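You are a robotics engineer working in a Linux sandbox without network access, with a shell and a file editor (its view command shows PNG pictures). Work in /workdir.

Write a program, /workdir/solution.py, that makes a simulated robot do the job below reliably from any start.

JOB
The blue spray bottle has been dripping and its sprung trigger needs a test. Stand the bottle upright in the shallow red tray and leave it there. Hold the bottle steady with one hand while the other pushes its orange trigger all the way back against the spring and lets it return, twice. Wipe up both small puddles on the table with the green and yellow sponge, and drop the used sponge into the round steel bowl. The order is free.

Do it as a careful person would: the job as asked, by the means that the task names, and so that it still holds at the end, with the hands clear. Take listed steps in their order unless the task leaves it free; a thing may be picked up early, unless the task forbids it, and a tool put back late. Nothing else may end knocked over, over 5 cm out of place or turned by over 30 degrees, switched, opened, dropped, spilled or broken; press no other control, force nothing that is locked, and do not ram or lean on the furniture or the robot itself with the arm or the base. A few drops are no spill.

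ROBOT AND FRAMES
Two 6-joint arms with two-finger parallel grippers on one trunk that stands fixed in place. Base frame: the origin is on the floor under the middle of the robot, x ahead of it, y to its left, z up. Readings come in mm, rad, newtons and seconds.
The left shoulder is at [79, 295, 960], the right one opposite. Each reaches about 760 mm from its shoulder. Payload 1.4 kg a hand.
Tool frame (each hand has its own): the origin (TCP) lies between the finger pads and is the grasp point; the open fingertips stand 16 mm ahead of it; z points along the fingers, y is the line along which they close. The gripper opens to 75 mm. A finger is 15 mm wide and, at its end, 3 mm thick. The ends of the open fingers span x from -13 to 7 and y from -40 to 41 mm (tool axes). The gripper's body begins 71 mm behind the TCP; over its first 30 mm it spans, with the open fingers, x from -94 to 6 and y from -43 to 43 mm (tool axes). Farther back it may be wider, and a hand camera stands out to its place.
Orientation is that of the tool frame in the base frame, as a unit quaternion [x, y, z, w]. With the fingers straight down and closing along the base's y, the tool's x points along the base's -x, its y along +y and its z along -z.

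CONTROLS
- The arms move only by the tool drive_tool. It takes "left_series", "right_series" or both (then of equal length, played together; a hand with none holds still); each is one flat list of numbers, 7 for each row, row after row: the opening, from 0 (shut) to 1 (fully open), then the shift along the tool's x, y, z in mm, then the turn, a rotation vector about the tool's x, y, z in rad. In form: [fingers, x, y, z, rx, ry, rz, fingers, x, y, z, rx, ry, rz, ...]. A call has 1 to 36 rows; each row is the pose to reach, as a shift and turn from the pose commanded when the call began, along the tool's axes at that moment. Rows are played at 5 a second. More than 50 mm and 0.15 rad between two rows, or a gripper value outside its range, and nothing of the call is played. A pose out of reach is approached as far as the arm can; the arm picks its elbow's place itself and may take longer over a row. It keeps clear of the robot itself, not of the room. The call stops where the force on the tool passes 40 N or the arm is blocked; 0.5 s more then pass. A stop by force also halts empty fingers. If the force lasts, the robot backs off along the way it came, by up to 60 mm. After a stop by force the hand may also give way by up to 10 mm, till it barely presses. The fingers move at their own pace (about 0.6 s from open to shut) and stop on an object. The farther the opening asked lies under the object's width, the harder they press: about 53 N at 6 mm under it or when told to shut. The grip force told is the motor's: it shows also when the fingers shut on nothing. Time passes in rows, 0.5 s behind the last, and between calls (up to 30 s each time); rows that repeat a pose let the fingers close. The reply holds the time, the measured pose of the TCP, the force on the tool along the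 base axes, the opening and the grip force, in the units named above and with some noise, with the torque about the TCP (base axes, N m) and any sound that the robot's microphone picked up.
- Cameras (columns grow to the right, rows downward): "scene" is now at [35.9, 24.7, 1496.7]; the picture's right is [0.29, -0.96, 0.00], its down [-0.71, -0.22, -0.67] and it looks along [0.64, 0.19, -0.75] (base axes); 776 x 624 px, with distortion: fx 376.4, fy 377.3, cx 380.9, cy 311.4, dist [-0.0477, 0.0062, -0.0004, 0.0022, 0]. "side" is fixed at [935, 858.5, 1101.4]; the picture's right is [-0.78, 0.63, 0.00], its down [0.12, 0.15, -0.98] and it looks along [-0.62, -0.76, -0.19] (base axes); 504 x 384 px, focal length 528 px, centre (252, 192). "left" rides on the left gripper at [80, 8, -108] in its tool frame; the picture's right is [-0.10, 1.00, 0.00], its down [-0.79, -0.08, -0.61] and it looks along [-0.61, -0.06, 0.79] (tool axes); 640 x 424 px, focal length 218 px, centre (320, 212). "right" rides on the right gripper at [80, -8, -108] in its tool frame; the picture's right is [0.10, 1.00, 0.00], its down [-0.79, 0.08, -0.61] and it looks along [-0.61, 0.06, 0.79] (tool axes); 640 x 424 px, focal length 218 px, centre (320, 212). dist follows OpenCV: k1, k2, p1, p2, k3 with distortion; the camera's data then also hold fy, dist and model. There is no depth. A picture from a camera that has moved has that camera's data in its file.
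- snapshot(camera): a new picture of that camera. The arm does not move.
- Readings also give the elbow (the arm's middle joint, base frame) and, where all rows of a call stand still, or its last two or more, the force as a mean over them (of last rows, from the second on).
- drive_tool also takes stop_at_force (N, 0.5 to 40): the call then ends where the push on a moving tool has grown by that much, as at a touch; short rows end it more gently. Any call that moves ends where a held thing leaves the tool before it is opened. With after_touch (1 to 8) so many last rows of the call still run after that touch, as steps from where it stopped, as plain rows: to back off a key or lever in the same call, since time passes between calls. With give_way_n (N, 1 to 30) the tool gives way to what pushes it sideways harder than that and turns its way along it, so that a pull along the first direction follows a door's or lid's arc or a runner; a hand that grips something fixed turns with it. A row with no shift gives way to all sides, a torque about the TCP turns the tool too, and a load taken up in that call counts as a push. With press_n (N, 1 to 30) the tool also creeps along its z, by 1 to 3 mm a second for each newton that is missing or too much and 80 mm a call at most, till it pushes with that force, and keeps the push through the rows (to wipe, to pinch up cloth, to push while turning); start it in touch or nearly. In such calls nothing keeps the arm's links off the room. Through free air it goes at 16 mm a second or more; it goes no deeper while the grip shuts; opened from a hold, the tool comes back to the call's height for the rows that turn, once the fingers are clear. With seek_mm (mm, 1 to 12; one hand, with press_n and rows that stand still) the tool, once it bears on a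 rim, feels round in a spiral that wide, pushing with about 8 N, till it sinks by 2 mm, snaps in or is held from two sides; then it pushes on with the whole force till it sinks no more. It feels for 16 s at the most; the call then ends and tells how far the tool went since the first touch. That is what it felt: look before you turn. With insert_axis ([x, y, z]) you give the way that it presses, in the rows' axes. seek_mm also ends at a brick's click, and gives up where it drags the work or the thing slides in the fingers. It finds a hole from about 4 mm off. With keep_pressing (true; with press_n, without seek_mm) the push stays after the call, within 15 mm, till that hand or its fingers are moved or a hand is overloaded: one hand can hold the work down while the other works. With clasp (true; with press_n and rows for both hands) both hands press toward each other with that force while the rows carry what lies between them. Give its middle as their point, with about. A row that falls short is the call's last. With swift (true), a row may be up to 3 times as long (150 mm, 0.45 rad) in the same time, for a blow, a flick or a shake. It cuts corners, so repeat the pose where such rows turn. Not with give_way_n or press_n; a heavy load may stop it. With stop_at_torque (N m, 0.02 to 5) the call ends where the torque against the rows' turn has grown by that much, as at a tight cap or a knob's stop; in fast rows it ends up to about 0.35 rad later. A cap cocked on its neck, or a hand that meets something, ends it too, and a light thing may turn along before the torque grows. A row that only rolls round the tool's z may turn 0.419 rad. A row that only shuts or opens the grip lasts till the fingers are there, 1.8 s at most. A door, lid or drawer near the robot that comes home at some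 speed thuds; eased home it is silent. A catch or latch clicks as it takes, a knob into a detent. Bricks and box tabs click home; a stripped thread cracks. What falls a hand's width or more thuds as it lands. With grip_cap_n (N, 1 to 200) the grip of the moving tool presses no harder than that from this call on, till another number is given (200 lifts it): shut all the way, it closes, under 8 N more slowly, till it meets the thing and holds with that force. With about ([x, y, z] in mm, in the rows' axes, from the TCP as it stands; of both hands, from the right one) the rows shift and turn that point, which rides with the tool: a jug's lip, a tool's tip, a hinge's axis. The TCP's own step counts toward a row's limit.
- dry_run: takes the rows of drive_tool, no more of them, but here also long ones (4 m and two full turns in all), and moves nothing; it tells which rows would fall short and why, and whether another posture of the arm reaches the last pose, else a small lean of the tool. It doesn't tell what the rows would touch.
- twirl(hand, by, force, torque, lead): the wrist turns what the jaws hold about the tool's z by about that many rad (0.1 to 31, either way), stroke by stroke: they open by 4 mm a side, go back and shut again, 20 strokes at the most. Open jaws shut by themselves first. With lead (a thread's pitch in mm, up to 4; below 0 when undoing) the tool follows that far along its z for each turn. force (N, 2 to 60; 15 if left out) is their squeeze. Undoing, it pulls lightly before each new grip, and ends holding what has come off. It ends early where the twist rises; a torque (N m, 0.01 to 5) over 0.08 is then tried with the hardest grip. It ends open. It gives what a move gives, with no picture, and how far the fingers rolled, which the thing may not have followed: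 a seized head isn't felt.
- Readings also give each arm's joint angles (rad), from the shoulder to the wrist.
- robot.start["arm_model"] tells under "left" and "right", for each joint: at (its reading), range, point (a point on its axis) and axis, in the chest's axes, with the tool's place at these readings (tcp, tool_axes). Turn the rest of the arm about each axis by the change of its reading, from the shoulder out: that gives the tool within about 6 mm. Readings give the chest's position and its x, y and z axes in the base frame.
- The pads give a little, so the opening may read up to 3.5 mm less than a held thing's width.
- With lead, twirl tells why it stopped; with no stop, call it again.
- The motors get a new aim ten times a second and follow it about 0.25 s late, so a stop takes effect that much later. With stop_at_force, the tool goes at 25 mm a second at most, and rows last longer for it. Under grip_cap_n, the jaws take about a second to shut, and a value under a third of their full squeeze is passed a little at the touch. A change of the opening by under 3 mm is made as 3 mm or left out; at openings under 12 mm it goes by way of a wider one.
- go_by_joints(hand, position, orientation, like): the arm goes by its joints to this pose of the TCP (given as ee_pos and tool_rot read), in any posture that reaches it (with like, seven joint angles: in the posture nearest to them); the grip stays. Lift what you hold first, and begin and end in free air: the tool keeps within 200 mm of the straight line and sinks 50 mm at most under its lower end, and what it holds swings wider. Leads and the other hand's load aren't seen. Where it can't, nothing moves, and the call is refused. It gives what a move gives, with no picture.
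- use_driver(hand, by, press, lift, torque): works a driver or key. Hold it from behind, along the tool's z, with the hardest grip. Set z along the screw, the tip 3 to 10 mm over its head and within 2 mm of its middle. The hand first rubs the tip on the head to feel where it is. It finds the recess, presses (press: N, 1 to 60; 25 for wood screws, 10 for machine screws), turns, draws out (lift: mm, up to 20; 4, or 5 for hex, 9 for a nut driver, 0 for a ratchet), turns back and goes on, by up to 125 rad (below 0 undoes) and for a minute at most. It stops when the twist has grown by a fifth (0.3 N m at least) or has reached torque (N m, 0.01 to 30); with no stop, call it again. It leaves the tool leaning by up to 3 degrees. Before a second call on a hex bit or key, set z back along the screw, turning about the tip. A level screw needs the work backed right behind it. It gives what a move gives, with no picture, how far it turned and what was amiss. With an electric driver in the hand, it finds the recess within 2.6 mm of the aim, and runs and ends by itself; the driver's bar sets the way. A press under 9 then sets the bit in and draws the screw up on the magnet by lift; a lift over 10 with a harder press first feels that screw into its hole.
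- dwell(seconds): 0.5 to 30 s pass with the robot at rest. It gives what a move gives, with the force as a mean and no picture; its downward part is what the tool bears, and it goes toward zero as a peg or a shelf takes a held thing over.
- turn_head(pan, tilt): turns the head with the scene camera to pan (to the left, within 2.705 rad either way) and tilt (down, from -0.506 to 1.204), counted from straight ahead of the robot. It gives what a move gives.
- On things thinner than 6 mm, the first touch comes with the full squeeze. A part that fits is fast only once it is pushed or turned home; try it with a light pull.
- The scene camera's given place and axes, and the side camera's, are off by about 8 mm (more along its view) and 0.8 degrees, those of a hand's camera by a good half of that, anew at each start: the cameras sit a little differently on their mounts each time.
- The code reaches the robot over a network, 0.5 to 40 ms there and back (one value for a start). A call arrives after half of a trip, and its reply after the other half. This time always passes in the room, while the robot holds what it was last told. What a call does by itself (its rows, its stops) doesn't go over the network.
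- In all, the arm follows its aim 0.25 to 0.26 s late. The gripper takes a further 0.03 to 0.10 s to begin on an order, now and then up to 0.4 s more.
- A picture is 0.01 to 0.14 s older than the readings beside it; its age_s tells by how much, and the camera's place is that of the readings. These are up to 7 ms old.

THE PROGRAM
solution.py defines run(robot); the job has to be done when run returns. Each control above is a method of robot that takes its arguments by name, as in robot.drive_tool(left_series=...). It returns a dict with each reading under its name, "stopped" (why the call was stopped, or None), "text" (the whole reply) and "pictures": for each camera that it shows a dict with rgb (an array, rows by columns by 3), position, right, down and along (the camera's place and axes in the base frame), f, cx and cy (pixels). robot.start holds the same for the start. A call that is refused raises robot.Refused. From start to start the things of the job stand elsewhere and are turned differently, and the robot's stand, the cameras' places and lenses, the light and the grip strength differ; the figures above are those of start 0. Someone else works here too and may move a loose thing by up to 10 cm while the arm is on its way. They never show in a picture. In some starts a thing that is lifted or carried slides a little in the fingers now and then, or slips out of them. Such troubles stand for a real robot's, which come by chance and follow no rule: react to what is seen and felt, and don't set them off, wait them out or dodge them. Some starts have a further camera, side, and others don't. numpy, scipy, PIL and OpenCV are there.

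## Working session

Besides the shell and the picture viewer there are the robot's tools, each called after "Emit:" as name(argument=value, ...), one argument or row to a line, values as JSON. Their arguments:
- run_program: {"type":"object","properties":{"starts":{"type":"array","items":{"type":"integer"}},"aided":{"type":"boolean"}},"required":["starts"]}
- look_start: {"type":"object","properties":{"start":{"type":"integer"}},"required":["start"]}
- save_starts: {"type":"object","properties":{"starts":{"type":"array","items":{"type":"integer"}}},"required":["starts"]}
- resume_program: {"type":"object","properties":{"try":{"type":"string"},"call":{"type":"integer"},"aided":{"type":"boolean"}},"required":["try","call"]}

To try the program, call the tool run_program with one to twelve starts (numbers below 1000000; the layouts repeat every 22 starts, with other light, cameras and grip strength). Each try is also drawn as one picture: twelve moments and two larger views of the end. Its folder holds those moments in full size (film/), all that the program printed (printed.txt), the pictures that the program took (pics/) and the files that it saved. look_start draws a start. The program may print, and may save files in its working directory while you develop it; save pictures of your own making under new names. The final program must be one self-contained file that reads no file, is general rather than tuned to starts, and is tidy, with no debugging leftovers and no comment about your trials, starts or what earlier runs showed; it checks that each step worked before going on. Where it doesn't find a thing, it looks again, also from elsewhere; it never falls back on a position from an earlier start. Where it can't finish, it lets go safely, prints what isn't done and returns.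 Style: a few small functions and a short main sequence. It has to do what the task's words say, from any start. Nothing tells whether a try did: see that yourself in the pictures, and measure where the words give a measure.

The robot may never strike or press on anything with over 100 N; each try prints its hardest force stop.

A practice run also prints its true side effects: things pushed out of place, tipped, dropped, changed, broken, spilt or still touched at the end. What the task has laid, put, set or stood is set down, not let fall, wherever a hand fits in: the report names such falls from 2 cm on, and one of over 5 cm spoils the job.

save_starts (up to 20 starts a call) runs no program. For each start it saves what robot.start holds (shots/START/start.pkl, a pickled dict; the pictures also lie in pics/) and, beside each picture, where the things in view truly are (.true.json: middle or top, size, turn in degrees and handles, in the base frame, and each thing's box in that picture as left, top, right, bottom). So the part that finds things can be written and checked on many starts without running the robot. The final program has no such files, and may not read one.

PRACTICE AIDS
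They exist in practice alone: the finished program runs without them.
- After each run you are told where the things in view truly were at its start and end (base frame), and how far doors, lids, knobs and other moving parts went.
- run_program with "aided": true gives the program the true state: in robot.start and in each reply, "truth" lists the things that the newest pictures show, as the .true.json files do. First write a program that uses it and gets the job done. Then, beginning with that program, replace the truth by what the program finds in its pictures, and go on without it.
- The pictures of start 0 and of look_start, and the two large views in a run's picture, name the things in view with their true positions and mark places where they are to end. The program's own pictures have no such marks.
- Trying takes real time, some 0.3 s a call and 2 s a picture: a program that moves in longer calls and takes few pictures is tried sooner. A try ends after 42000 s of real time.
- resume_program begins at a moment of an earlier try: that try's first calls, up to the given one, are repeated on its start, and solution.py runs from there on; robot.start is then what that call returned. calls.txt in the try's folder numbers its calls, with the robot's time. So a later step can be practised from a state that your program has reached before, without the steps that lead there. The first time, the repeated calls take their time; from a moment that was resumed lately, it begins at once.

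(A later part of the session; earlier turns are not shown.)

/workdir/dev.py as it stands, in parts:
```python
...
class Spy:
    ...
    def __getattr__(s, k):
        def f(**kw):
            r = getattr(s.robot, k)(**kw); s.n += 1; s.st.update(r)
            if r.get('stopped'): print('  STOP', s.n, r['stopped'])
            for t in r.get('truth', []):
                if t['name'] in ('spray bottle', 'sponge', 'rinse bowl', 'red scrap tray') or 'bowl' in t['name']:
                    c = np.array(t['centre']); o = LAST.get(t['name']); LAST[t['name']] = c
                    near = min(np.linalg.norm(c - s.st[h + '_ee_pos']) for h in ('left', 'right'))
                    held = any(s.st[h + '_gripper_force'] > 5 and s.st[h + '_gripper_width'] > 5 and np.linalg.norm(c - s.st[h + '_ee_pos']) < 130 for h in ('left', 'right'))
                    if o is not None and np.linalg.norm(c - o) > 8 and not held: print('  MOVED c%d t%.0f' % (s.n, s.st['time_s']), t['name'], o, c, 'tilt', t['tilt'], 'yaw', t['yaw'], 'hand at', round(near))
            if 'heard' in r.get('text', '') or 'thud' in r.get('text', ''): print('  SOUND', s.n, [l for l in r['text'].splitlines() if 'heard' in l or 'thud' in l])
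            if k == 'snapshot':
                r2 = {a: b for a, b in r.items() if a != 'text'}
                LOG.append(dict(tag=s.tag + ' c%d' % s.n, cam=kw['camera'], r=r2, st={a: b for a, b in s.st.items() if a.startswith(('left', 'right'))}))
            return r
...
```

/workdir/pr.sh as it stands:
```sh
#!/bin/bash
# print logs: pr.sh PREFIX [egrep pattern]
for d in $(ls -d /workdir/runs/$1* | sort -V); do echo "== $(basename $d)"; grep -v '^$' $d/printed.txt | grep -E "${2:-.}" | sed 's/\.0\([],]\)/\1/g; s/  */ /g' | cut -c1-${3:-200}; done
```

Emit:
run_program(
  starts=[4,5,6,7,8,9,10,11,12,13,14,15],
  aided=true,
)

```text
start 4: the program ran to its end; ended at 15 s after 15 calls; force stops 0; side effects: sponge was laid on the spill, not wiped over it; picture: runs/013_start4/film.png
truly, at the start (base frame, mm): spray bottle middle [364.0, -263.0, 872.0], turned 76.0 degrees; red scrap tray middle [423.0, -53.0, 771.0], turned 62.0 degrees; glass cleaner bottle trigger middle [357.0, -293.0, 940.0], turned to -0.0 degrees (shut 0.0, open 20.0); sponge middle [400.0, 237.0, 776.0]; rinse bowl middle [438.0, 485.0, 791.0], turned 173.0 degrees; spoilt leaf middle [406.0, -45.0, 765.0], turned -105.0 degrees; spoilt leaf middle [438.0, -61.0, 765.0], turned 70.0 degrees; rough flasher leaf middle [665.0, 334.0, 761.0], turned -70.0 degrees
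truly, at the end (base frame, mm): spray bottle middle [364.0, -263.0, 872.0], turned 76.0 degrees; red scrap tray middle [423.0, -53.0, 771.0], turned 62.0 degrees; glass cleaner bottle trigger middle [357.0, -293.0, 940.0], turned to -0.0 degrees (shut 0.0, open 20.0); sponge middle [393.0, 232.0, 794.0]; rinse bowl middle [438.0, 485.0, 791.0], turned 173.0 degrees; spoilt leaf middle [406.0, -45.0, 765.0], turned -105.0 degrees; rough flasher leaf middle [665.0, 334.0, 761.0], turned -70.0 degrees; spoilt leaf middle [438.0, -61.0, 765.0], turned 70.0 degrees; smooth flasher leaf middle [675.0, 406.0, 761.0], turned -98.0 degrees; marker pen middle [666.0, 6.0, 779.0], turned -169.0 degrees; steel dish middle [450.0, -500.0, 771.0], turned -90.0 degrees; pierced flasher leaf middle [451.0, -500.0, 765.0], turned -88.0 degrees; sanding block middle [675.0, 510.0, 776.0], turned -6.0 degrees; marker cap middle [675.0, -46.0, 780.0], turned -169.0 degrees; spindle cover middle [815.0, 185.0, 788.0], turned -90.0 degrees; blank disc middle [805.0, 335.0, 761.0], turned -50.0 degrees
truly, parts that move: glass cleaner bottle trigger turns from 0 (shut) to 20 (open) degrees: -0 at the start, -0 to -0 on the way, -0 at the end

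start 5: the program ran to its end; ended at 59 s after 35 calls; force stops 0; side effects: none; picture: runs/013_start5/film.png
truly, at the start (base frame, mm): spray bottle middle [444.0, -352.0, 872.0], turned -90.0 degrees; red scrap tray middle [435.0, -86.0, 771.0], turned 141.0 degrees; glass cleaner bottle trigger middle [444.0, -321.0, 940.0], turned to -0.0 degrees (shut 0.0, open 20.0); sponge middle [422.0, 163.0, 776.0]; rinse bowl middle [501.0, 357.0, 791.0], turned 170.0 degrees; spoilt leaf middle [423.0, -101.0, 765.0], turned -26.0 degrees; spoilt leaf middle [446.0, -73.0, 765.0], turned 149.0 degrees; marker cap middle [675.0, -96.0, 780.0], turned -169.0 degrees; marker pen middle [666.0, -44.0, 779.0], turned -169.0 degrees
truly, at the end (base frame, mm): spray bottle middle [444.0, -352.0, 872.0], turned -90.0 degrees; red scrap tray middle [435.0, -86.0, 771.0], turned 141.0 degrees; glass cleaner bottle trigger middle [444.0, -321.0, 940.0], turned to -0.0 degrees (shut 0.0, open 20.0); sponge middle [502.0, 357.0, 780.0]; rinse bowl middle [501.0, 357.0, 791.0], turned 170.0 degrees; smooth flasher leaf middle [675.0, 356.0, 761.0], turned -98.0 degrees; rough flasher leaf middle [665.0, 284.0, 761.0], turned -70.0 degrees; sanding block middle [675.0, 460.0, 776.0], turned -6.0 degrees; lens cloth middle [804.0, 436.0, 761.0], its own corners [[721.0, 515.0, 762.0], [725.0, 367.0, 761.0], [877.0, 360.0, 761.0], [873.0, 513.0, 761.0]], 100% lying open; blank disc middle [805.0, 285.0, 761.0], turned -50.0 degrees; steel dish middle [450.0, -550.0, 771.0], turned -90.0 degrees; pierced flasher leaf middle [451.0, -550.0, 765.0], turned -88.0 degrees; spindle cover middle [815.0, 135.0, 788.0], turned -90.0 degrees; spare disc middle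 [815.0, 135.0, 771.0], turned -16.0 degrees; spare disc middle [815.0, 135.0, 770.0], turned -53.0 degrees; spare disc middle [815.0, 135.0, 769.0], turned -90.0 degrees
truly, parts that move: glass cleaner bottle trigger turns from 0 (shut) to 20 (open) degrees: -0 at the start, -0 to -0 on the way, -0 at the end

start 6: the program ran to its end; ended at 63 s after 37 calls; force stops 0; side effects: none; picture: runs/013_start6/film.png
truly, at the start (base frame, mm): spray bottle middle [368.0, -321.0, 872.0], turned 87.0 degrees; red scrap tray middle [373.0, -153.0, 771.0], turned 162.0 degrees; glass cleaner bottle trigger middle [366.0, -351.0, 940.0], turned to -0.0 degrees (shut 0.0, open 20.0); sponge middle [388.0, 119.0, 776.0]; rinse bowl middle [410.0, 340.0, 791.0], turned 168.0 degrees; spoilt leaf middle [378.0, -137.0, 765.0], turned 170.0 degrees; spoilt leaf middle [367.0, -171.0, 765.0], turned -5.0 degrees; marker pen middle [616.0, -94.0, 779.0], turned -169.0 degrees; marker cap middle [625.0, -146.0, 780.0], turned -169.0 degrees
truly, at the end (base frame, mm): spray bottle middle [368.0, -321.0, 872.0], turned 87.0 degrees; red scrap tray middle [373.0, -153.0, 771.0], turned 162.0 degrees; glass cleaner bottle trigger middle [366.0, -351.0, 940.0], turned to -0.0 degrees (shut 0.0, open 20.0); sponge middle [411.0, 348.0, 781.0]; rinse bowl middle [410.0, 340.0, 791.0], turned 168.0 degrees; smooth flasher leaf middle [625.0, 306.0, 761.0], turned -98.0 degrees; sanding block middle [625.0, 410.0, 776.0], turned -6.0 degrees; rough flasher leaf middle [615.0, 234.0, 761.0], turned -70.0 degrees; lens cloth middle [754.0, 386.0, 761.0], its own corners [[671.0, 465.0, 762.0], [675.0, 317.0, 761.0], [827.0, 310.0, 761.0], [823.0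, 463.0, 761.0]], 100% lying open; steel dish middle [400.0, -600.0, 771.0], turned -90.0 degrees; pierced flasher leaf middle [401.0, -600.0, 765.0], turned -88.0 degrees; blank disc middle [755.0, 235.0, 761.0], turned -50.0 degrees; spoilt leaf middle [367.0, -171.0, 765.0], turned -5.0 degrees; spoilt leaf middle [378.0, -137.0, 765.0], turned 170.0 degrees; left tackle box latch middle [846.0, 380.0, 823.0], turned to -0.0 degrees (shut 0.0, open 80.0); spindle cover middle [765.0, 85.0, 788.0], turned -90.0 degrees
truly, parts that move: glass cleaner bottle trigger turns from 0 (shut) to 20 (open) degrees: -0 at the start, -0 to -0 on the way, -0 at the end; left tackle box latch turns from 0 (shut) to 80 (open) degrees: -0 at the start, -0 to -0 on the way, -0 at the end

start 7: the program ran to its end; ended at 60 s after 40 calls; force stops 0; side effects: none; picture: runs/013_start7/film.png
truly, at the start (base frame, mm): spray bottle middle [452.0, -404.0, 872.0], turned 90.0 degrees; red scrap tray middle [496.0, -139.0, 771.0], turned 99.0 degrees; glass cleaner bottle trigger middle [452.0, -434.0, 940.0], turned to -0.0 degrees (shut 0.0, open 20.0); sponge middle [455.0, 145.0, 776.0]; rinse bowl middle [479.0, 317.0, 791.0], turned -157.0 degrees; steel dish middle [500.0, -600.0, 771.0], turned -90.0 degrees; pierced flasher leaf middle [501.0, -600.0, 765.0], turned -88.0 degrees; spoilt leaf middle [478.0, -142.0, 765.0], turned -68.0 degrees; spoilt leaf middle [513.0, -136.0, 765.0], turned 107.0 degrees
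truly, at the end (base frame, mm): spray bottle middle [452.0, -404.0, 872.0], turned 90.0 degrees; red scrap tray middle [496.0, -139.0, 771.0], turned 99.0 degrees; glass cleaner bottle trigger middle [452.0, -434.0, 940.0], turned to -0.0 degrees (shut 0.0, open 20.0); sponge middle [482.0, 318.0, 780.0]; rinse bowl middle [479.0, 317.0, 791.0], turned -157.0 degrees; smooth flasher leaf middle [725.0, 306.0, 761.0], turned -98.0 degrees; rough flasher leaf middle [715.0, 234.0, 761.0], turned -70.0 degrees; sanding block middle [725.0, 410.0, 776.0], turned -6.0 degrees; lens cloth middle [854.0, 386.0, 761.0], its own corners [[771.0, 465.0, 762.0], [775.0, 317.0, 761.0], [927.0, 310.0, 761.0], [923.0, 463.0, 761.0]], 100% lying open; blank disc middle [855.0, 235.0, 761.0], turned -50.0 degrees; steel dish middle [500.0, -600.0, 771.0], turned -90.0 degrees; pierced flasher leaf middle [501.0, -600.0, 765.0], turned -88.0 degrees
truly, parts that move: glass cleaner bottle trigger turns from 0 (shut) to 20 (open) degrees: -0 at the start, -0 to -0 on the way, -0 at the end

start 8: the program ran to its end; ended at 59 s after 35 calls; force stops 0; side effects: none; picture: runs/013_start8/film.png
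truly, at the start (base frame, mm): spray bottle middle [440.0, -346.0, 872.0], turned 66.0 degrees; red scrap tray middle [410.0, -84.0, 771.0], turned -11.0 degrees; glass cleaner bottle trigger middle [427.0, -374.0, 940.0], turned to -0.0 degrees (shut 0.0, open 20.0); sponge middle [389.0, 169.0, 776.0]; rinse bowl middle [454.0, 399.0, 791.0], turned -176.0 degrees; spoilt leaf middle [407.0, -101.0, 765.0], turned -3.0 degrees; spoilt leaf middle [413.0, -66.0, 765.0], turned -178.0 degrees; marker cap middle [675.0, -96.0, 780.0], turned -169.0 degrees
truly, at the end (base frame, mm): spray bottle middle [440.0, -346.0, 872.0], turned 66.0 degrees; red scrap tray middle [410.0, -84.0, 771.0], turned -11.0 degrees; glass cleaner bottle trigger middle [427.0, -374.0, 940.0], turned to -0.0 degrees (shut 0.0, open 20.0); sponge middle [459.0, 398.0, 781.0]; rinse bowl middle [454.0, 399.0, 791.0], turned -176.0 degrees; smooth flasher leaf middle [675.0, 356.0, 761.0], turned -98.0 degrees; sanding block middle [675.0, 460.0, 776.0], turned -6.0 degrees; rough flasher leaf middle [665.0, 284.0, 761.0], turned -70.0 degrees; lens cloth middle [804.0, 436.0, 761.0], its own corners [[721.0, 515.0, 762.0], [725.0, 367.0, 761.0], [877.0, 360.0, 761.0], [873.0, 513.0, 761.0]], 100% lying open; blank disc middle [805.0, 285.0, 761.0], turned -50.0 degrees; steel dish middle [450.0, -550.0, 771.0], turned -90.0 degrees; pierced flasher leaf middle [451.0, -550.0, 765.0], turned -88.0 degrees; left tackle box latch middle [896.0, 430.0, 823.0], turned to -0.0 degrees (shut 0.0, open 80.0); spindle cover middle [815.0, 135.0, 788.0], turned -90.0 degrees; spare disc middle [815.0, 135.0, 771.0], turned -16.0 degrees; spare disc middle [815.0, 135.0, 770.0], turned -53.0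 degrees
truly, parts that move: glass cleaner bottle trigger turns from 0 (shut) to 20 (open) degrees: -0 at the start, -0 to -0 on the way, -0 at the end; left tackle box latch turns from 0 (shut) to 80 (open) degrees: -0 at the start, -0 to -0 on the way, -0 at the end

start 9: the program ran to its end; ended at 58 s after 35 calls; force stops 0; side effects: none; picture: runs/013_start9/film.png
truly, at the start (base frame, mm): spray bottle middle [501.0, -222.0, 872.0], turned 71.0 degrees; red scrap tray middle [385.0, -79.0, 771.0], turned 15.0 degrees; glass cleaner bottle trigger middle [492.0, -251.0, 940.0], turned to -0.0 degrees (shut 0.0, open 20.0); sponge middle [393.0, 215.0, 776.0]; rinse bowl middle [446.0, 374.0, 791.0], turned -161.0 degrees; steel dish middle [450.0, -550.0, 771.0], turned -90.0 degrees; pierced flasher leaf middle [451.0, -550.0, 765.0], turned -88.0 degrees; spoilt leaf middle [380.0, -61.0, 765.0], turned -152.0 degrees; spoilt leaf middle [390.0, -96.0, 765.0], turned 23.0 degrees
truly, at the end (base frame, mm): spray bottle middle [501.0, -222.0, 872.0], turned 71.0 degrees; red scrap tray middle [385.0, -79.0, 771.0], turned 15.0 degrees; glass cleaner bottle trigger middle [492.0, -251.0, 940.0], turned to -0.0 degrees (shut 0.0, open 20.0); sponge middle [445.0, 380.0, 780.0]; rinse bowl middle [446.0, 374.0, 791.0], turned -161.0 degrees; smooth flasher leaf middle [675.0, 356.0, 761.0], turned -98.0 degrees; rough flasher leaf middle [665.0, 284.0, 761.0], turned -70.0 degrees; sanding block middle [675.0, 460.0, 776.0], turned -6.0 degrees; lens cloth middle [804.0, 436.0, 761.0], its own corners [[721.0, 515.0, 762.0], [725.0, 367.0, 761.0], [877.0, 360.0, 761.0], [873.0, 513.0, 761.0]], 100% lying open;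 steel dish middle [450.0, -550.0, 771.0], turned -90.0 degrees; pierced flasher leaf middle [451.0, -550.0, 765.0], turned -88.0 degrees; blank disc middle [805.0, 285.0, 761.0], turned -50.0 degrees; spoilt leaf middle [380.0, -61.0, 765.0], turned -152.0 degrees; spindle cover middle [815.0, 135.0, 788.0], turned -90.0 degrees
truly, parts that move: glass cleaner bottle trigger turns from 0 (shut) to 20 (open) degrees: -0 at the start, -0 to -0 on the way, -0 at the end

start 10: the program ran to its end; ended at 13 s after 13 calls; force stops 0; side effects: sponge was laid on the spill, not wiped over it; picture: runs/013_start10/film.png
truly, at the start (base frame, mm): spray bottle middle [462.0, -340.0, 872.0], turned 1.0 degrees; red scrap tray middle [417.0, -115.0, 771.0], turned -149.0 degrees; glass cleaner bottle trigger middle [431.0, -341.0, 940.0], turned to -0.0 degrees (shut 0.0, open 20.0); sponge middle [393.0, 173.0, 776.0]; rinse bowl middle [408.0, 343.0, 791.0], turned 98.0 degrees; steel dish middle [450.0, -550.0, 771.0], turned -90.0 degrees; pierced flasher leaf middle [451.0, -550.0, 765.0], turned -88.0 degrees; spoilt leaf middle [408.0, -100.0, 765.0], turned -141.0 degrees; spoilt leaf middle [427.0, -131.0, 765.0], turned 44.0 degrees
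truly, at the end (base frame, mm): spray bottle middle [462.0, -340.0, 872.0], turned 1.0 degrees; red scrap tray middle [417.0, -115.0, 771.0], turned -149.0 degrees; glass cleaner bottle trigger middle [431.0, -341.0, 940.0], turned to -0.0 degrees (shut 0.0, open 20.0); sponge middle [397.0, 178.0, 793.0]; rinse bowl middle [408.0, 343.0, 791.0], turned 98.0 degrees; spoilt leaf middle [408.0, -100.0, 765.0], turned -141.0 degrees; rough flasher leaf middle [665.0, 284.0, 761.0], turned -70.0 degrees; spoilt leaf middle [427.0, -131.0, 765.0], turned 44.0 degrees; marker pen middle [666.0, -44.0, 779.0], turned -169.0 degrees; smooth flasher leaf middle [675.0, 356.0, 761.0], turned -98.0 degrees; steel dish middle [450.0, -550.0, 771.0], turned -90.0 degrees; pierced flasher leaf middle [451.0, -550.0, 765.0], turned -88.0 degrees; marker cap middle [675.0, -96.0, 780.0], turned -169.0 degrees; sanding block middle [675.0, 460.0, 776.0], turned -6.0 degrees; spare disc middle [815.0, 135.0, 771.0], turned -16.0 degrees; spare disc middle [815.0, 135.0, 770.0], turned -53.0 degrees
truly, parts that move: glass cleaner bottle trigger turns from 0 (shut) to 20 (open) degrees: -0 at the start, -0 to -0 on the way, -0 at the end

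start 11: the program ran to its end; ended at 143 s after 177 calls; force stops 0; side effects: sponge was laid on the spill, not wiped over it; picture: runs/013_start11/film.png
truly, at the start (base frame, mm): spray bottle middle [434.0, -348.0, 872.0], turned -13.0 degrees; red scrap tray middle [391.0, -81.0, 771.0], turned 85.0 degrees; glass cleaner bottle trigger middle [404.0, -341.0, 940.0], turned to -0.0 degrees (shut 0.0, open 20.0); sponge middle [445.0, 199.0, 776.0]; rinse bowl middle [459.0, 372.0, 791.0], turned -92.0 degrees; spoilt leaf middle [372.0, -80.0, 765.0], turned -82.0 degrees; spoilt leaf middle [408.0, -83.0, 765.0], turned 93.0 degrees; marker cap middle [675.0, -96.0, 780.0], turned -169.0 degrees; marker pen middle [666.0, -44.0, 779.0], turned -169.0 degrees
truly, at the end (base frame, mm): spray bottle middle [512.0, -155.0, 872.0], turned -65.0 degrees; red scrap tray middle [389.0, -65.0, 771.0], turned 91.0 degrees; glass cleaner bottle trigger middle [499.0, -127.0, 940.0], turned to -0.0 degrees (shut 0.0, open 20.0); sponge middle [445.0, 199.0, 776.0]; rinse bowl middle [459.0, 372.0, 791.0], turned -92.0 degrees; steel dish middle [450.0, -550.0, 771.0], turned -90.0 degrees; pierced flasher leaf middle [451.0, -550.0, 765.0], turned -88.0 degrees
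truly, parts that move: glass cleaner bottle trigger turns from 0 (shut) to 20 (open) degrees: -0 at the start, -0 to 20 on the way, -0 at the end; fume fan switch turns from -14 (shut) to 14 (open) degrees: -14 at the start, -14 to -14 on the way, -14 at the end

start 12: the program ran to its end; ended at 60 s after 38 calls; force stops 0; side effects: none; picture: runs/013_start12/film.png
truly, at the start (base frame, mm): spray bottle middle [470.0, -283.0, 872.0], turned 97.0 degrees; red scrap tray middle [529.0, -93.0, 771.0], turned 76.0 degrees; glass cleaner bottle trigger middle [474.0, -313.0, 940.0], turned to -0.0 degrees (shut 0.0, open 20.0); sponge middle [373.0, 183.0, 776.0]; rinse bowl middle [469.0, 407.0, 791.0], turned 91.0 degrees; steel dish middle [450.0, -550.0, 771.0], turned -90.0 degrees; pierced flasher leaf middle [451.0, -550.0, 765.0], turned -88.0 degrees; spoilt leaf middle [511.0, -89.0, 765.0], turned -91.0 degrees; spoilt leaf middle [546.0, -97.0, 765.0], turned 84.0 degrees
truly, at the end (base frame, mm): spray bottle middle [470.0, -283.0, 872.0], turned 97.0 degrees; red scrap tray middle [529.0, -93.0, 771.0], turned 76.0 degrees; glass cleaner bottle trigger middle [474.0, -313.0, 940.0], turned to -0.0 degrees (shut 0.0, open 20.0); sponge middle [465.0, 404.0, 781.0]; rinse bowl middle [469.0, 407.0, 791.0], turned 91.0 degrees; sanding block middle [675.0, 460.0, 776.0], turned -6.0 degrees; smooth flasher leaf middle [675.0, 356.0, 761.0], turned -98.0 degrees; rough flasher leaf middle [665.0, 284.0, 761.0], turned -70.0 degrees; lens cloth middle [804.0, 436.0, 761.0], its own corners [[721.0, 515.0, 762.0], [725.0, 367.0, 761.0], [877.0, 360.0, 761.0], [873.0, 513.0, 761.0]], 100% lying open; blank disc middle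 [805.0, 285.0, 761.0], turned -50.0 degrees; steel dish middle [450.0, -550.0, 771.0], turned -90.0 degrees; pierced flasher leaf middle [451.0, -550.0, 765.0], turned -88.0 degrees; left tackle box latch middle [896.0, 430.0, 823.0], turned to -0.0 degrees (shut 0.0, open 80.0); spindle cover middle [815.0, 135.0, 788.0], turned -90.0 degrees; spare disc middle [815.0, 135.0, 771.0], turned -16.0 degrees; spare disc middle [815.0, 135.0, 770.0], turned -53.0 degrees
truly, parts that move: glass cleaner bottle trigger turns from 0 (shut) to 20 (open) degrees: -0 at the start, -0 to -0 on the way, -0 at the end; left tackle box latch turns from 0 (shut) to 80 (open) degrees: -0 at the start, -0 to -0 on the way, -0 at the end

start 13: the program ran to its end; ended at 64 s after 41 calls; force stops 0; side effects: none; picture: runs/013_start13/film.png
truly, at the start (base frame, mm): spray bottle middle [452.0, -385.0, 872.0], turned -31.0 degrees; red scrap tray middle [497.0, -189.0, 771.0], turned -58.0 degrees; glass cleaner bottle trigger middle [425.0, -369.0, 940.0], turned to -0.0 degrees (shut 0.0, open 20.0); sponge middle [373.0, 118.0, 776.0]; rinse bowl middle [427.0, 381.0, 791.0], turned 8.0 degrees; spoilt leaf middle [482.0, -198.0, 765.0], turned -50.0 degrees; spoilt leaf middle [513.0, -179.0, 765.0], turned 136.0 degrees
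truly, at the end (base frame, mm): spray bottle middle [452.0, -385.0, 872.0], turned -31.0 degrees; red scrap tray middle [497.0, -189.0, 771.0], turned -58.0 degrees; glass cleaner bottle trigger middle [425.0, -369.0, 940.0], turned to -0.0 degrees (shut 0.0, open 20.0); sponge middle [427.0, 378.0, 780.0]; rinse bowl middle [427.0, 381.0, 791.0], turned 8.0 degrees; sanding block middle [675.0, 410.0, 776.0], turned -6.0 degrees; smooth flasher leaf middle [675.0, 306.0, 761.0], turned -98.0 degrees; rough flasher leaf middle [665.0, 234.0, 761.0], turned -70.0 degrees; lens cloth middle [804.0, 386.0, 761.0], its own corners [[721.0, 465.0, 762.0], [725.0, 317.0, 761.0], [877.0, 310.0, 761.0], [873.0, 463.0, 761.0]], 100% lying open; steel dish middle [450.0, -600.0, 771.0], turned -90.0 degrees; pierced flasher leaf middle [451.0, -600.0, 765.0], turned -88.0 degrees; blank disc middle [805.0, 235.0, 761.0], turned -50.0 degrees; spoilt leaf middle [482.0, -198.0, 765.0], turned -50.0 degrees
truly, parts that move: glass cleaner bottle trigger turns from 0 (shut) to 20 (open) degrees: -0 at the start, -0 to -0 on the way, -0 at the end

start 14: the program ran to its end; ended at 60 s after 37 calls; force stops 0; side effects: none; picture: runs/013_start14/film.png
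truly, at the start (base frame, mm): spray bottle middle [469.0, -279.0, 872.0], turned 2.0 degrees; red scrap tray middle [572.0, -72.0, 771.0], turned -94.0 degrees; glass cleaner bottle trigger middle [439.0, -280.0, 940.0], turned to -0.0 degrees (shut 0.0, open 20.0); sponge middle [420.0, 203.0, 776.0]; rinse bowl middle [460.0, 445.0, 791.0], turned 8.0 degrees; steel dish middle [500.0, -550.0, 771.0], turned -90.0 degrees; pierced flasher leaf middle [501.0, -550.0, 765.0], turned -88.0 degrees; spoilt leaf middle [555.0, -71.0, 765.0], turned -86.0 degrees
truly, at the end (base frame, mm): spray bottle middle [469.0, -279.0, 872.0], turned 2.0 degrees; red scrap tray middle [571.0, -79.0, 771.0], turned -89.0 degrees; glass cleaner bottle trigger middle [439.0, -280.0, 940.0], turned to -0.0 degrees (shut 0.0, open 20.0); sponge middle [462.0, 442.0, 780.0]; rinse bowl middle [460.0, 445.0, 791.0], turned 8.0 degrees; sanding block middle [725.0, 460.0, 776.0], turned -6.0 degrees; smooth flasher leaf middle [725.0, 356.0, 761.0], turned -98.0 degrees; rough flasher leaf middle [715.0, 284.0, 761.0], turned -70.0 degrees; lens cloth middle [854.0, 436.0, 761.0], its own corners [[771.0, 515.0, 762.0], [775.0, 367.0, 761.0], [927.0, 360.0, 761.0], [923.0, 513.0, 761.0]], 100% lying open; steel dish middle [500.0, -550.0, 771.0], turned -90.0 degrees; pierced flasher leaf middle [501.0, -550.0, 765.0], turned -88.0 degrees; blank disc middle [855.0, 285.0, 761.0], turned -50.0 degrees
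truly, parts that move: glass cleaner bottle trigger turns from 0 (shut) to 20 (open) degrees: -0 at the start, -0 to -0 on the way, -0 at the end

start 15: the program ran to its end; ended at 185 s after 187 calls; force stops 0; side effects: none; picture: runs/013_start15/film.png
truly, at the start (base frame, mm): spray bottle middle [403.0, -262.0, 872.0], turned 37.0 degrees; red scrap tray middle [438.0, -123.0, 771.0], turned 48.0 degrees; glass cleaner bottle trigger middle [379.0, -280.0, 940.0], turned to -0.0 degrees (shut 0.0, open 20.0); sponge middle [428.0, 154.0, 776.0]; rinse bowl middle [489.0, 387.0, 791.0], turned 76.0 degrees; steel dish middle [450.0, -550.0, 771.0], turned -90.0 degrees; pierced flasher leaf middle [451.0, -550.0, 765.0], turned -88.0 degrees; spoilt leaf middle [424.0, -111.0, 765.0], turned -119.0 degrees; spoilt leaf middle [451.0, -135.0, 765.0], turned 56.0 degrees
truly, at the end (base frame, mm): spray bottle middle [442.0, -125.0, 877.0], turned 52.0 degrees; red scrap tray middle [438.0, -123.0, 771.0], turned 48.0 degrees; glass cleaner bottle trigger middle [423.0, -149.0, 945.0], turned to -0.0 degrees (shut 0.0, open 20.0); sponge middle [482.0, 374.0, 783.0]; rinse bowl middle [489.0, 387.0, 791.0], turned 76.0 degrees; steel dish middle [450.0, -550.0, 771.0], turned -90.0 degrees; pierced flasher leaf middle [451.0, -550.0, 765.0], turned -88.0 degrees
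truly, parts that move: glass cleaner bottle trigger turns from 0 (shut) to 20 (open) degrees: -0 at the start, -0 to 20 on the way, -0 at the end; left tackle box latch turns from 0 (shut) to 80 (open) degrees: -0 at the start, -0 to -0 on the way, -0 at the end
```

```bash
cd /workdir; ./pr.sh 013 'plan|pinch|STOP|starting|MOVED|SOUND|calls|Error|not done' 170
```

```text
== 013_start4
 if o is not None and np.linalg.norm(c - o) > 8 and not held: print(' MOVED c%d t%.0f' % (s.n, s.st['time_s']), t['name'], o, c, 'tilt', t['tilt'], 'yaw', t['yaw'], 'hand
KeyError: 'tilt'
 if o is not None and np.linalg.norm(c - o) > 8 and not held: print(' MOVED c%d t%.0f' % (s.n, s.st['time_s']), t['name'], o, c, 'tilt', t['tilt'], 'yaw', t['yaw'], 'hand
KeyError: 'tilt'
calls 15 real 35
== 013_start5
 if o is not None and np.linalg.norm(c - o) > 8 and not held: print(' MOVED c%d t%.0f' % (s.n, s.st['time_s']), t['name'], o, c, 'tilt', t['tilt'], 'yaw', t['yaw'], 'hand
KeyError: 'tilt'
 if o is not None and np.linalg.norm(c - o) > 8 and not held: print(' MOVED c%d t%.0f' % (s.n, s.st['time_s']), t['name'], o, c, 'tilt', t['tilt'], 'yaw', t['yaw'], 'hand
KeyError: 'tilt'
calls 35 real 330
== 013_start6
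 if o is not None and np.linalg.norm(c - o) > 8 and not held: print(' MOVED c%d t%.0f' % (s.n, s.st['time_s']), t['name'], o, c, 'tilt', t['tilt'], 'yaw', t['yaw'], 'hand
KeyError: 'tilt'
 if o is not None and np.linalg.norm(c - o) > 8 and not held: print(' MOVED c%d t%.0f' % (s.n, s.st['time_s']), t['name'], o, c, 'tilt', t['tilt'], 'yaw', t['yaw'], 'hand
KeyError: 'tilt'
calls 37 real 332
== 013_start7
 if o is not None and np.linalg.norm(c - o) > 8 and not held: print(' MOVED c%d t%.0f' % (s.n, s.st['time_s']), t['name'], o, c, 'tilt', t['tilt'], 'yaw', t['yaw'], 'hand
KeyError: 'tilt'
 if o is not None and np.linalg.norm(c - o) > 8 and not held: print(' MOVED c%d t%.0f' % (s.n, s.st['time_s']), t['name'], o, c, 'tilt', t['tilt'], 'yaw', t['yaw'], 'hand
KeyError: 'tilt'
calls 40 real 338
== 013_start8
 if o is not None and np.linalg.norm(c - o) > 8 and not held: print(' MOVED c%d t%.0f' % (s.n, s.st['time_s']), t['name'], o, c, 'tilt', t['tilt'], 'yaw', t['yaw'], 'hand
KeyError: 'tilt'
 if o is not None and np.linalg.norm(c - o) > 8 and not held: print(' MOVED c%d t%.0f' % (s.n, s.st['time_s']), t['name'], o, c, 'tilt', t['tilt'], 'yaw', t['yaw'], 'hand
KeyError: 'tilt'
calls 35 real 322
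== 013_start9
 if o is not None and np.linalg.norm(c - o) > 8 and not held: print(' MOVED c%d t%.0f' % (s.n, s.st['time_s']), t['name'], o, c, 'tilt', t['tilt'], 'yaw', t['yaw'], 'hand
KeyError: 'tilt'
 if o is not None and np.linalg.norm(c - o) > 8 and not held: print(' MOVED c%d t%.0f' % (s.n, s.st['time_s']), t['name'], o, c, 'tilt', t['tilt'], 'yaw', t['yaw'], 'hand
KeyError: 'tilt'
calls 35 real 311
== 013_start10
 if o is not None and np.linalg.norm(c - o) > 8 and not held: print(' MOVED c%d t%.0f' % (s.n, s.st['time_s']), t['name'], o, c, 'tilt', t['tilt'], 'yaw', t['yaw'], 'hand
KeyError: 'tilt'
 if o is not None and np.linalg.norm(c - o) > 8 and not held: print(' MOVED c%d t%.0f' % (s.n, s.st['time_s']), t['name'], o, c, 'tilt', t['tilt'], 'yaw', t['yaw'], 'hand
KeyError: 'tilt'
calls 13 real 37
== 013_start11
starting over: the pair of puddles was not found
starting over: the pair of puddles was not found
starting over: the pair of puddles was not found
starting over: the pair of puddles was not found
starting over: the pair of puddles was not found
starting over: the pair of puddles was not found
starting over: the pair of puddles was not found
starting over: the pair of puddles was not found
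starting over: the pair of puddles was not found
starting over: the pair of puddles was not found
not done: wiping the puddles and putting the sponge in the bowl
c96 p63 t56 plan right hold 9 twist 3 to [ 661.1 -311.9 934. ] 138 tray first 1.12 65 | B [434, -348, 872] -13.0 tilt 0 z 760.0
 SOUND 117 ['heard: click']
c117 p68 t84 pinch 47.3 39.4 | B [434, -350, 872] 5.0 tilt 0 z 760.0 tg 20.0
 MOVED c119 t86 red scrap tray [391. -81. 771.] [389. -73. 771.] tilt 0 yaw 87.0 hand at 227
 SOUND 129 ['heard: click']
c129 p71 t96 pinch 42.9 39.2 | B [435, -350, 872] 5.0 tilt 0 z 760.0 tg 20.0
 MOVED c166 t135 spray bottle [ 500. -157. 895.] [ 492. -165. 874.] tilt 11 yaw -65.0 hand at 138
 MOVED c167 t135 spray bottle [ 492. -165. 874.] [ 506. -160. 874.] tilt 4 yaw -66.0 hand at 142
starting over: the bottle or the tray is out of reach
starting over: the bottle or the tray is out of reach
starting over: the bottle or the tray is out of reach
starting over: the bottle or the tray is out of reach
starting over: the bottle or the tray is out of reach
starting over: the bottle or the tray is out of reach
starting over: the bottle or the tray is out of reach
starting over: the bottle or the tray is out of reach
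starting over: the bottle or the tray is out of reach
not done: testing the trigger and standing the bottle in the tray
calls 177 real 374
== 013_start12
 if o is not None and np.linalg.norm(c - o) > 8 and not held: print(' MOVED c%d t%.0f' % (s.n, s.st['time_s']), t['name'], o, c, 'tilt', t['tilt'], 'yaw', t['yaw'], 'hand
KeyError: 'tilt'
 if o is not None and np.linalg.norm(c - o) > 8 and not held: print(' MOVED c%d t%.0f' % (s.n, s.st['time_s']), t['name'], o, c, 'tilt', t['tilt'], 'yaw', t['yaw'], 'hand
KeyError: 'tilt'
calls 38 real 336
== 013_start13
 if o is not None and np.linalg.norm(c - o) > 8 and not held: print(' MOVED c%d t%.0f' % (s.n, s.st['time_s']), t['name'], o, c, 'tilt', t['tilt'], 'yaw', t['yaw'], 'hand
KeyError: 'tilt'
 if o is not None and np.linalg.norm(c - o) > 8 and not held: print(' MOVED c%d t%.0f' % (s.n, s.st['time_s']), t['name'], o, c, 'tilt', t['tilt'], 'yaw', t['yaw'], 'hand
KeyError: 'tilt'
calls 41 real 334
== 013_start14
 if o is not None and np.linalg.norm(c - o) > 8 and not held: print(' MOVED c%d t%.0f' % (s.n, s.st['time_s']), t['name'], o, c, 'tilt', t['tilt'], 'yaw', t['yaw'], 'hand
KeyError: 'tilt'
 if o is not None and np.linalg.norm(c - o) > 8 and not held: print(' MOVED c%d t%.0f' % (s.n, s.st['time_s']), t['name'], o, c, 'tilt', t['tilt'], 'yaw', t['yaw'], 'hand
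KeyError: 'tilt'
calls 37 real 326
== 013_start15
c51 p14 t72 plan right hold 7 twist 0 to [ 425.3 -102.2 934. ] -132 tray first 0.32 209 | B [403, -262, 872] 37.0 tilt 0 z 760.0
 SOUND 71 ['heard: click']
c71 p19 t97 pinch 47.3 41.1 | B [403, -263, 872] 37.0 tilt 0 z 760.0 tg 20.0
 SOUND 82 ['heard: click']
c82 p22 t109 pinch 44.2 42.1 | B [405, -262, 872] 37.0 tilt 0 z 760.0 tg 20.0
starting over: the tray was not found
starting over: the tray was not found
starting over: the tray was not found
starting over: the tray was not found
starting over: the tray was not found
starting over: the tray was not found
starting over: the tray was not found
starting over: the tray was not found
starting over: the tray was not found
not done: testing the trigger and standing the bottle in the tray
calls 187 real 599
```

```bash
cd /workdir && sed -i "s/'tilt', t\['tilt'\], 'yaw', t\['yaw'\], 'hand at'/'tilt', t.get('tilt'), 'yaw', t.get('yaw'), 'hand at'/" dev.py && ./pr.sh 013_start11 'plan|pinch|reach|aim|foot|down|lifted|MOVED|bottle ' 190 | grep -v starting | head -50; ./pr.sh 013_start15 'aim|foot|down|lifted' 190;  ./pr.sh 013_start4 'reach|wet' 150; ./pr.sh 013_start10 'reach|wet' 150; ./pr.sh 013_start14 'wet|bowl|left \[' 150
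```

```text
== 013_start11
c96 p63 t56 bottle [ 440.5 -358.1 930. ] 166 tray [ 661.1 -311.9 760. ] 128 | B [434, -348, 872] -13.0 tilt 0 z 760.0
c96 p63 t56 plan right hold 9 twist 3 to [ 661.1 -311.9 934. ] 138 tray first 1.12 65 | B [434, -348, 872] -13.0 tilt 0 z 760.0
c98 p64 t60 reach right 0.5 [11.9 11.3 -5. ] [ 0.9 0.6 -0.8] 0.68 | B [434, -348, 872] -13.0 tilt 0 z 760.0
c102 p65 t63 reach right 0 [-0.8 -1.8 1.3] [ 0.5 0.2 -1.1] 0.68 | B [434, -348, 872] -13.0 tilt 0 z 760.0
c107 p65 t68 reached [-0.2 -1.1 0.2] | B [434, -348, 872] -13.0 tilt 0 z 760.0
c110 p66 t75 reach left 0.5 [ 0.2 3.7 12.2] [-2.5 0.4 -1.5] 0.52 | B [435, -350, 872] 5.0 tilt 0 z 760.0
c113 p67 t78 reach left 0.28 [-1.3 1.1 -0.6] [-1.2 0.7 0.4] 0.7 | B [435, -350, 872] 5.0 tilt 0 z 760.0
c115 p68 t80 reach left 0 [ 0.6 0.9 -1.5] [-1.2 0.2 -0.3] 0.72 | B [435, -350, 872] 5.0 tilt 0 z 760.0
c116 p68 t82 reached [-1. 1.3 -0.8] | B [435, -350, 872] 5.0 tilt 0 z 760.0
c117 p68 t84 pinch 47.3 39.4 | B [434, -350, 872] 5.0 tilt 0 z 760.0 tg 20.0
 MOVED c119 t86 red scrap tray [391. -81. 771.] [389. -73. 771.] tilt 0 yaw 87.0 hand at 227
c121 p69 t87 reach left 0.5 [-0.8 5.4 12.4] [-2.1 0.4 -2.2] 0.51 | B [435, -351, 872] 5.0 tilt 0 z 760.0
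c124 p70 t90 reach left 0.28 [ 0.3 -1. -0.5] [-1.6 0.9 0.8] 0.69 | B [435, -351, 872] 5.0 tilt 0 z 760.0
c127 p71 t92 reach left 0 [ 0.2 0.7 -1.5] [-1.1 0.1 -0.5] 0.72 | B [435, -351, 872] 5.0 tilt 0 z 760.0
c128 p71 t94 reached [-1.6 -0.5 -1. ] | B [435, -351, 872] 5.0 tilt 0 z 760.0
c129 p71 t96 pinch 42.9 39.2 | B [435, -350, 872] 5.0 tilt 0 z 760.0 tg 20.0
c138 p71 t109 lifted | B [437, -351, 907] 4.0 tilt 2 z 793.0
c143 p72 t115 aim 0.45 [ 663.1 -314.3 979.4] [390.2 -67.6 760. ] [ -3. -1.3 139.9] | B [664, -306, 913] -43.0 tilt 2 z 799.0 T [389, -65]
c143 p72 t115 foot [ 280.3 -246.2 49.5] [-275. 239. -45.9] [ 0.7 2.5 -39.8] | B [664, -306, 913] -43.0 tilt 2 z 799.0
c147 p73 t120 aim 0.45 [ 536. -191.3 970.5] [392. -68.7 760. ] [ -4.1 -3.4 119.4] | B [538, -179, 905] -64.0 tilt 4 z 790.0 T [389, -65]
c147 p73 t120 foot [ 158.6 -121.5 41. ] [-144.4 122.1 -36.8] [ 0. 4.4 -19.4] | B [538, -179, 905] -64.0 tilt 4 z 790.0
c151 p74 t123 aim 0.44 [ 524.8 -186.4 967. ] [391.6 -68.9 760. ] [ -4.5 -3.9 116.5] | B [527, -173, 902] -64.0 tilt 4 z 787.0 T [389, -65]
c151 p74 t123 foot [ 149.2 -116.4 37.7] [-132.4 117.5 -33.4] [ -0.1 5. -16.5] | B [527, -173, 902] -64.0 tilt 4 z 787.0
c155 p75 t126 aim 0.43 [ 513.2 -180.5 963.4] [392.1 -68.5 760. ] [ -4.1 -5.3 115.8] | B [516, -166, 899] -65.0 tilt 5 z 784.0 T [389, -65]
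c155 p75 t126 foot [ 138.5 -107.1 34.3] [-120.4 112.3 -29.8] [ -1.2 5.5 -15.8] | B [516, -166, 899] -65.0 tilt 5 z 784.0
c159 p76 t128 aim 0.42 [ 506.3 -178.7 962.2] [391.9 -68.7 760. ] [ -4.6 -4.9 115.6] | B [509, -164, 898] -65.0 tilt 5 z 783.0 T [389, -65]
c159 p76 t128 foot [ 132.1 -106.7 33. ] [-113.3 110.6 -28.5] [ -0.7 5.6 -15.6] | B [509, -164, 898] -65.0 tilt 5 z 783.0
c165 p76 t134 down [26. 26. 26.1 25.2] [ 102.5 -104.7 25.2] | B [500, -157, 895] -65.0 tilt 6 z 779.0 T [389, -65]
 MOVED c166 t135 spray bottle [ 500. -157. 895.] [ 492. -165. 874.] tilt 11 yaw -65.0 hand at 138
 MOVED c167 t135 spray bottle [ 492. -165. 874.] [ 506. -160. 874.] tilt 4 yaw -66.0 hand at 142
c169 p77 t138 bottle [ 515.6 -170.6 930. ] 116 tray [ 661.3 -305.6 760. ] 96 | B [512, -155, 873] -65.0 tilt 0 z 760.0
c170 p78 t138 bottle [ 518.1 -169.4 930. ] 115 tray [ 659.8 -304.9 760. ] 92 | B [512, -155, 873] -65.0 tilt 0 z 760.0
c171 p79 t138 bottle [ 517.6 -169.5 930. ] 116 tray [ 659.6 -304.3 760. ] 92 | B [512, -155, 872] -65.0 tilt 0 z 760.0
c172 p80 t138 bottle [ 517.8 -169.5 930. ] 116 tray [ 666.4 -301.1 760. ] 104 | B [512, -155, 872] -65.0 tilt 0 z 760.0
c173 p81 t138 bottle [ 518.1 -169.4 930. ] 116 tray [ 659.7 -305.3 760. ] 92 | B [512, -155, 872] -65.0 tilt 0 z 760.0
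c174 p82 t138 bottle [ 518. -169.4 930. ] 116 tray [ 664.2 -304.8 760. ] 103 | B [512, -155, 872] -65.0 tilt 0 z 760.0
c175 p83 t138 bottle [ 518.1 -169.5 930. ] 116 tray [ 662.8 -304.7 760. ] 100 | B [512, -155, 872] -65.0 tilt 0 z 760.0
c176 p84 t138 bottle [ 518. -169.5 930. ] 116 tray [ 663.1 -304. 760. ] 100 | B [512, -155, 872] -65.0 tilt 0 z 760.0
c177 p85 t138 bottle [ 518. -169.4 930. ] 116 tray [ 668.3 -302.6 760. ] 107 | B [512, -155, 872] -65.0 tilt 0 z 760.0
not done: testing the trigger and standing the bottle in the tray
== 013_start15
c90 p22 t120 lifted | B [405, -262, 915] 37.0 tilt 0 z 803.0
c93 p23 t123 aim 0.4 [425.3 -95.6 977.4] None [ -2.3 0.6 -133.9] | B [436, -116, 920] 49.0 tilt 1 z 807.0 T [438, -123]
c93 p23 t123 foot [-5.4 5.7 47.5] [ -0.1 -6. -42.9] [ 0.3 -1.8 2.1] | B [436, -116, 920] 49.0 tilt 1 z 807.0
c96 p24 t125 aim 0.39 [ 428.1 -101.8 970.9] None [ 0.1 0.1 -132.7] | B [440, -122, 915] 51.0 tilt 2 z 801.0 T [438, -123]
c96 p24 t125 foot [ 3.1 0.6 40.9] [ -2.5 -0.1 -36.9] [-0.1 0.1 0.9] | B [440, -122, 915] 51.0 tilt 2 z 801.0
c103 p24 t131 down [36.9 28.1 23.8 15.8 10.5 1.5 -0. -0.2] [-0.4 0.2 -0.2] | B [438, -124, 878] 52.0 tilt 2 z 764.0 T [438, -123]
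== 013_start4
c6 p3 t6 wet [array([449. , 100.9, 760. ]), array([552.1, 233.6, 760. ])] bowl [438. 496. 760.]
c8 p4 t9 reach left 0.45 [ 4. -12.5 3.5] [-3.6 -0. 5.4] 0.61 | B [364, -263, 872] 76.0 tilt 0 z 760.0
c14 p5 t13 reach left 0 [-0.8 1.5 -0.7] [-0.4 -0.7 -0. ] 0.57 | B [364, -263, 872] 76.0 tilt 0 z 760.0
 felt = rig.reach(arm, SPONGE, sponge, hold, -80 * hold[1][:, 2], (0.45, 0))
 File "solution.py", line 572, in reach
 felt = rig.reach(arm, SPONGE, sponge, hold, -80 * hold[1][:, 2], (0.45, 0))
 File "solution.py", line 572, in reach
== 013_start10
c6 p3 t5 wet [array([559.2, 189.6, 760. ]), array([457.3, 57.9, 760. ])] bowl [416. 354. 760.]
c8 p4 t8 reach left 0.45 [ -3.1 -24.6 8. ] [-4.1 -1.3 3.4] 0.69 | B [462, -340, 872] 1.0 tilt 0 z 760.0
c11 p5 t10 reach left 0 [-3.7 1.1 -1.7] [-0.6 -0.3 0.3] 0.6 | B [462, -340, 872] 1.0 tilt 0 z 760.0
 felt = rig.reach(arm, SPONGE, sponge, hold, -80 * hold[1][:, 2], (0.45, 0))
 File "solution.py", line 572, in reach
 felt = rig.reach(arm, SPONGE, sponge, hold, -80 * hold[1][:, 2], (0.45, 0))
 File "solution.py", line 572, in reach
== 013_start14
c6 p3 t5 wet [array([594.8, 170.3, 760. ]), array([496.5, 42.5, 760. ])] bowl [458. 434. 760.]
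c32 p6 t56 bowl [458. 434. 760.] [460. 436. 760.] (np.float64(0.4643995587993964), np.float64(0.39036687008061555))
c36 p7 t59 left []
```

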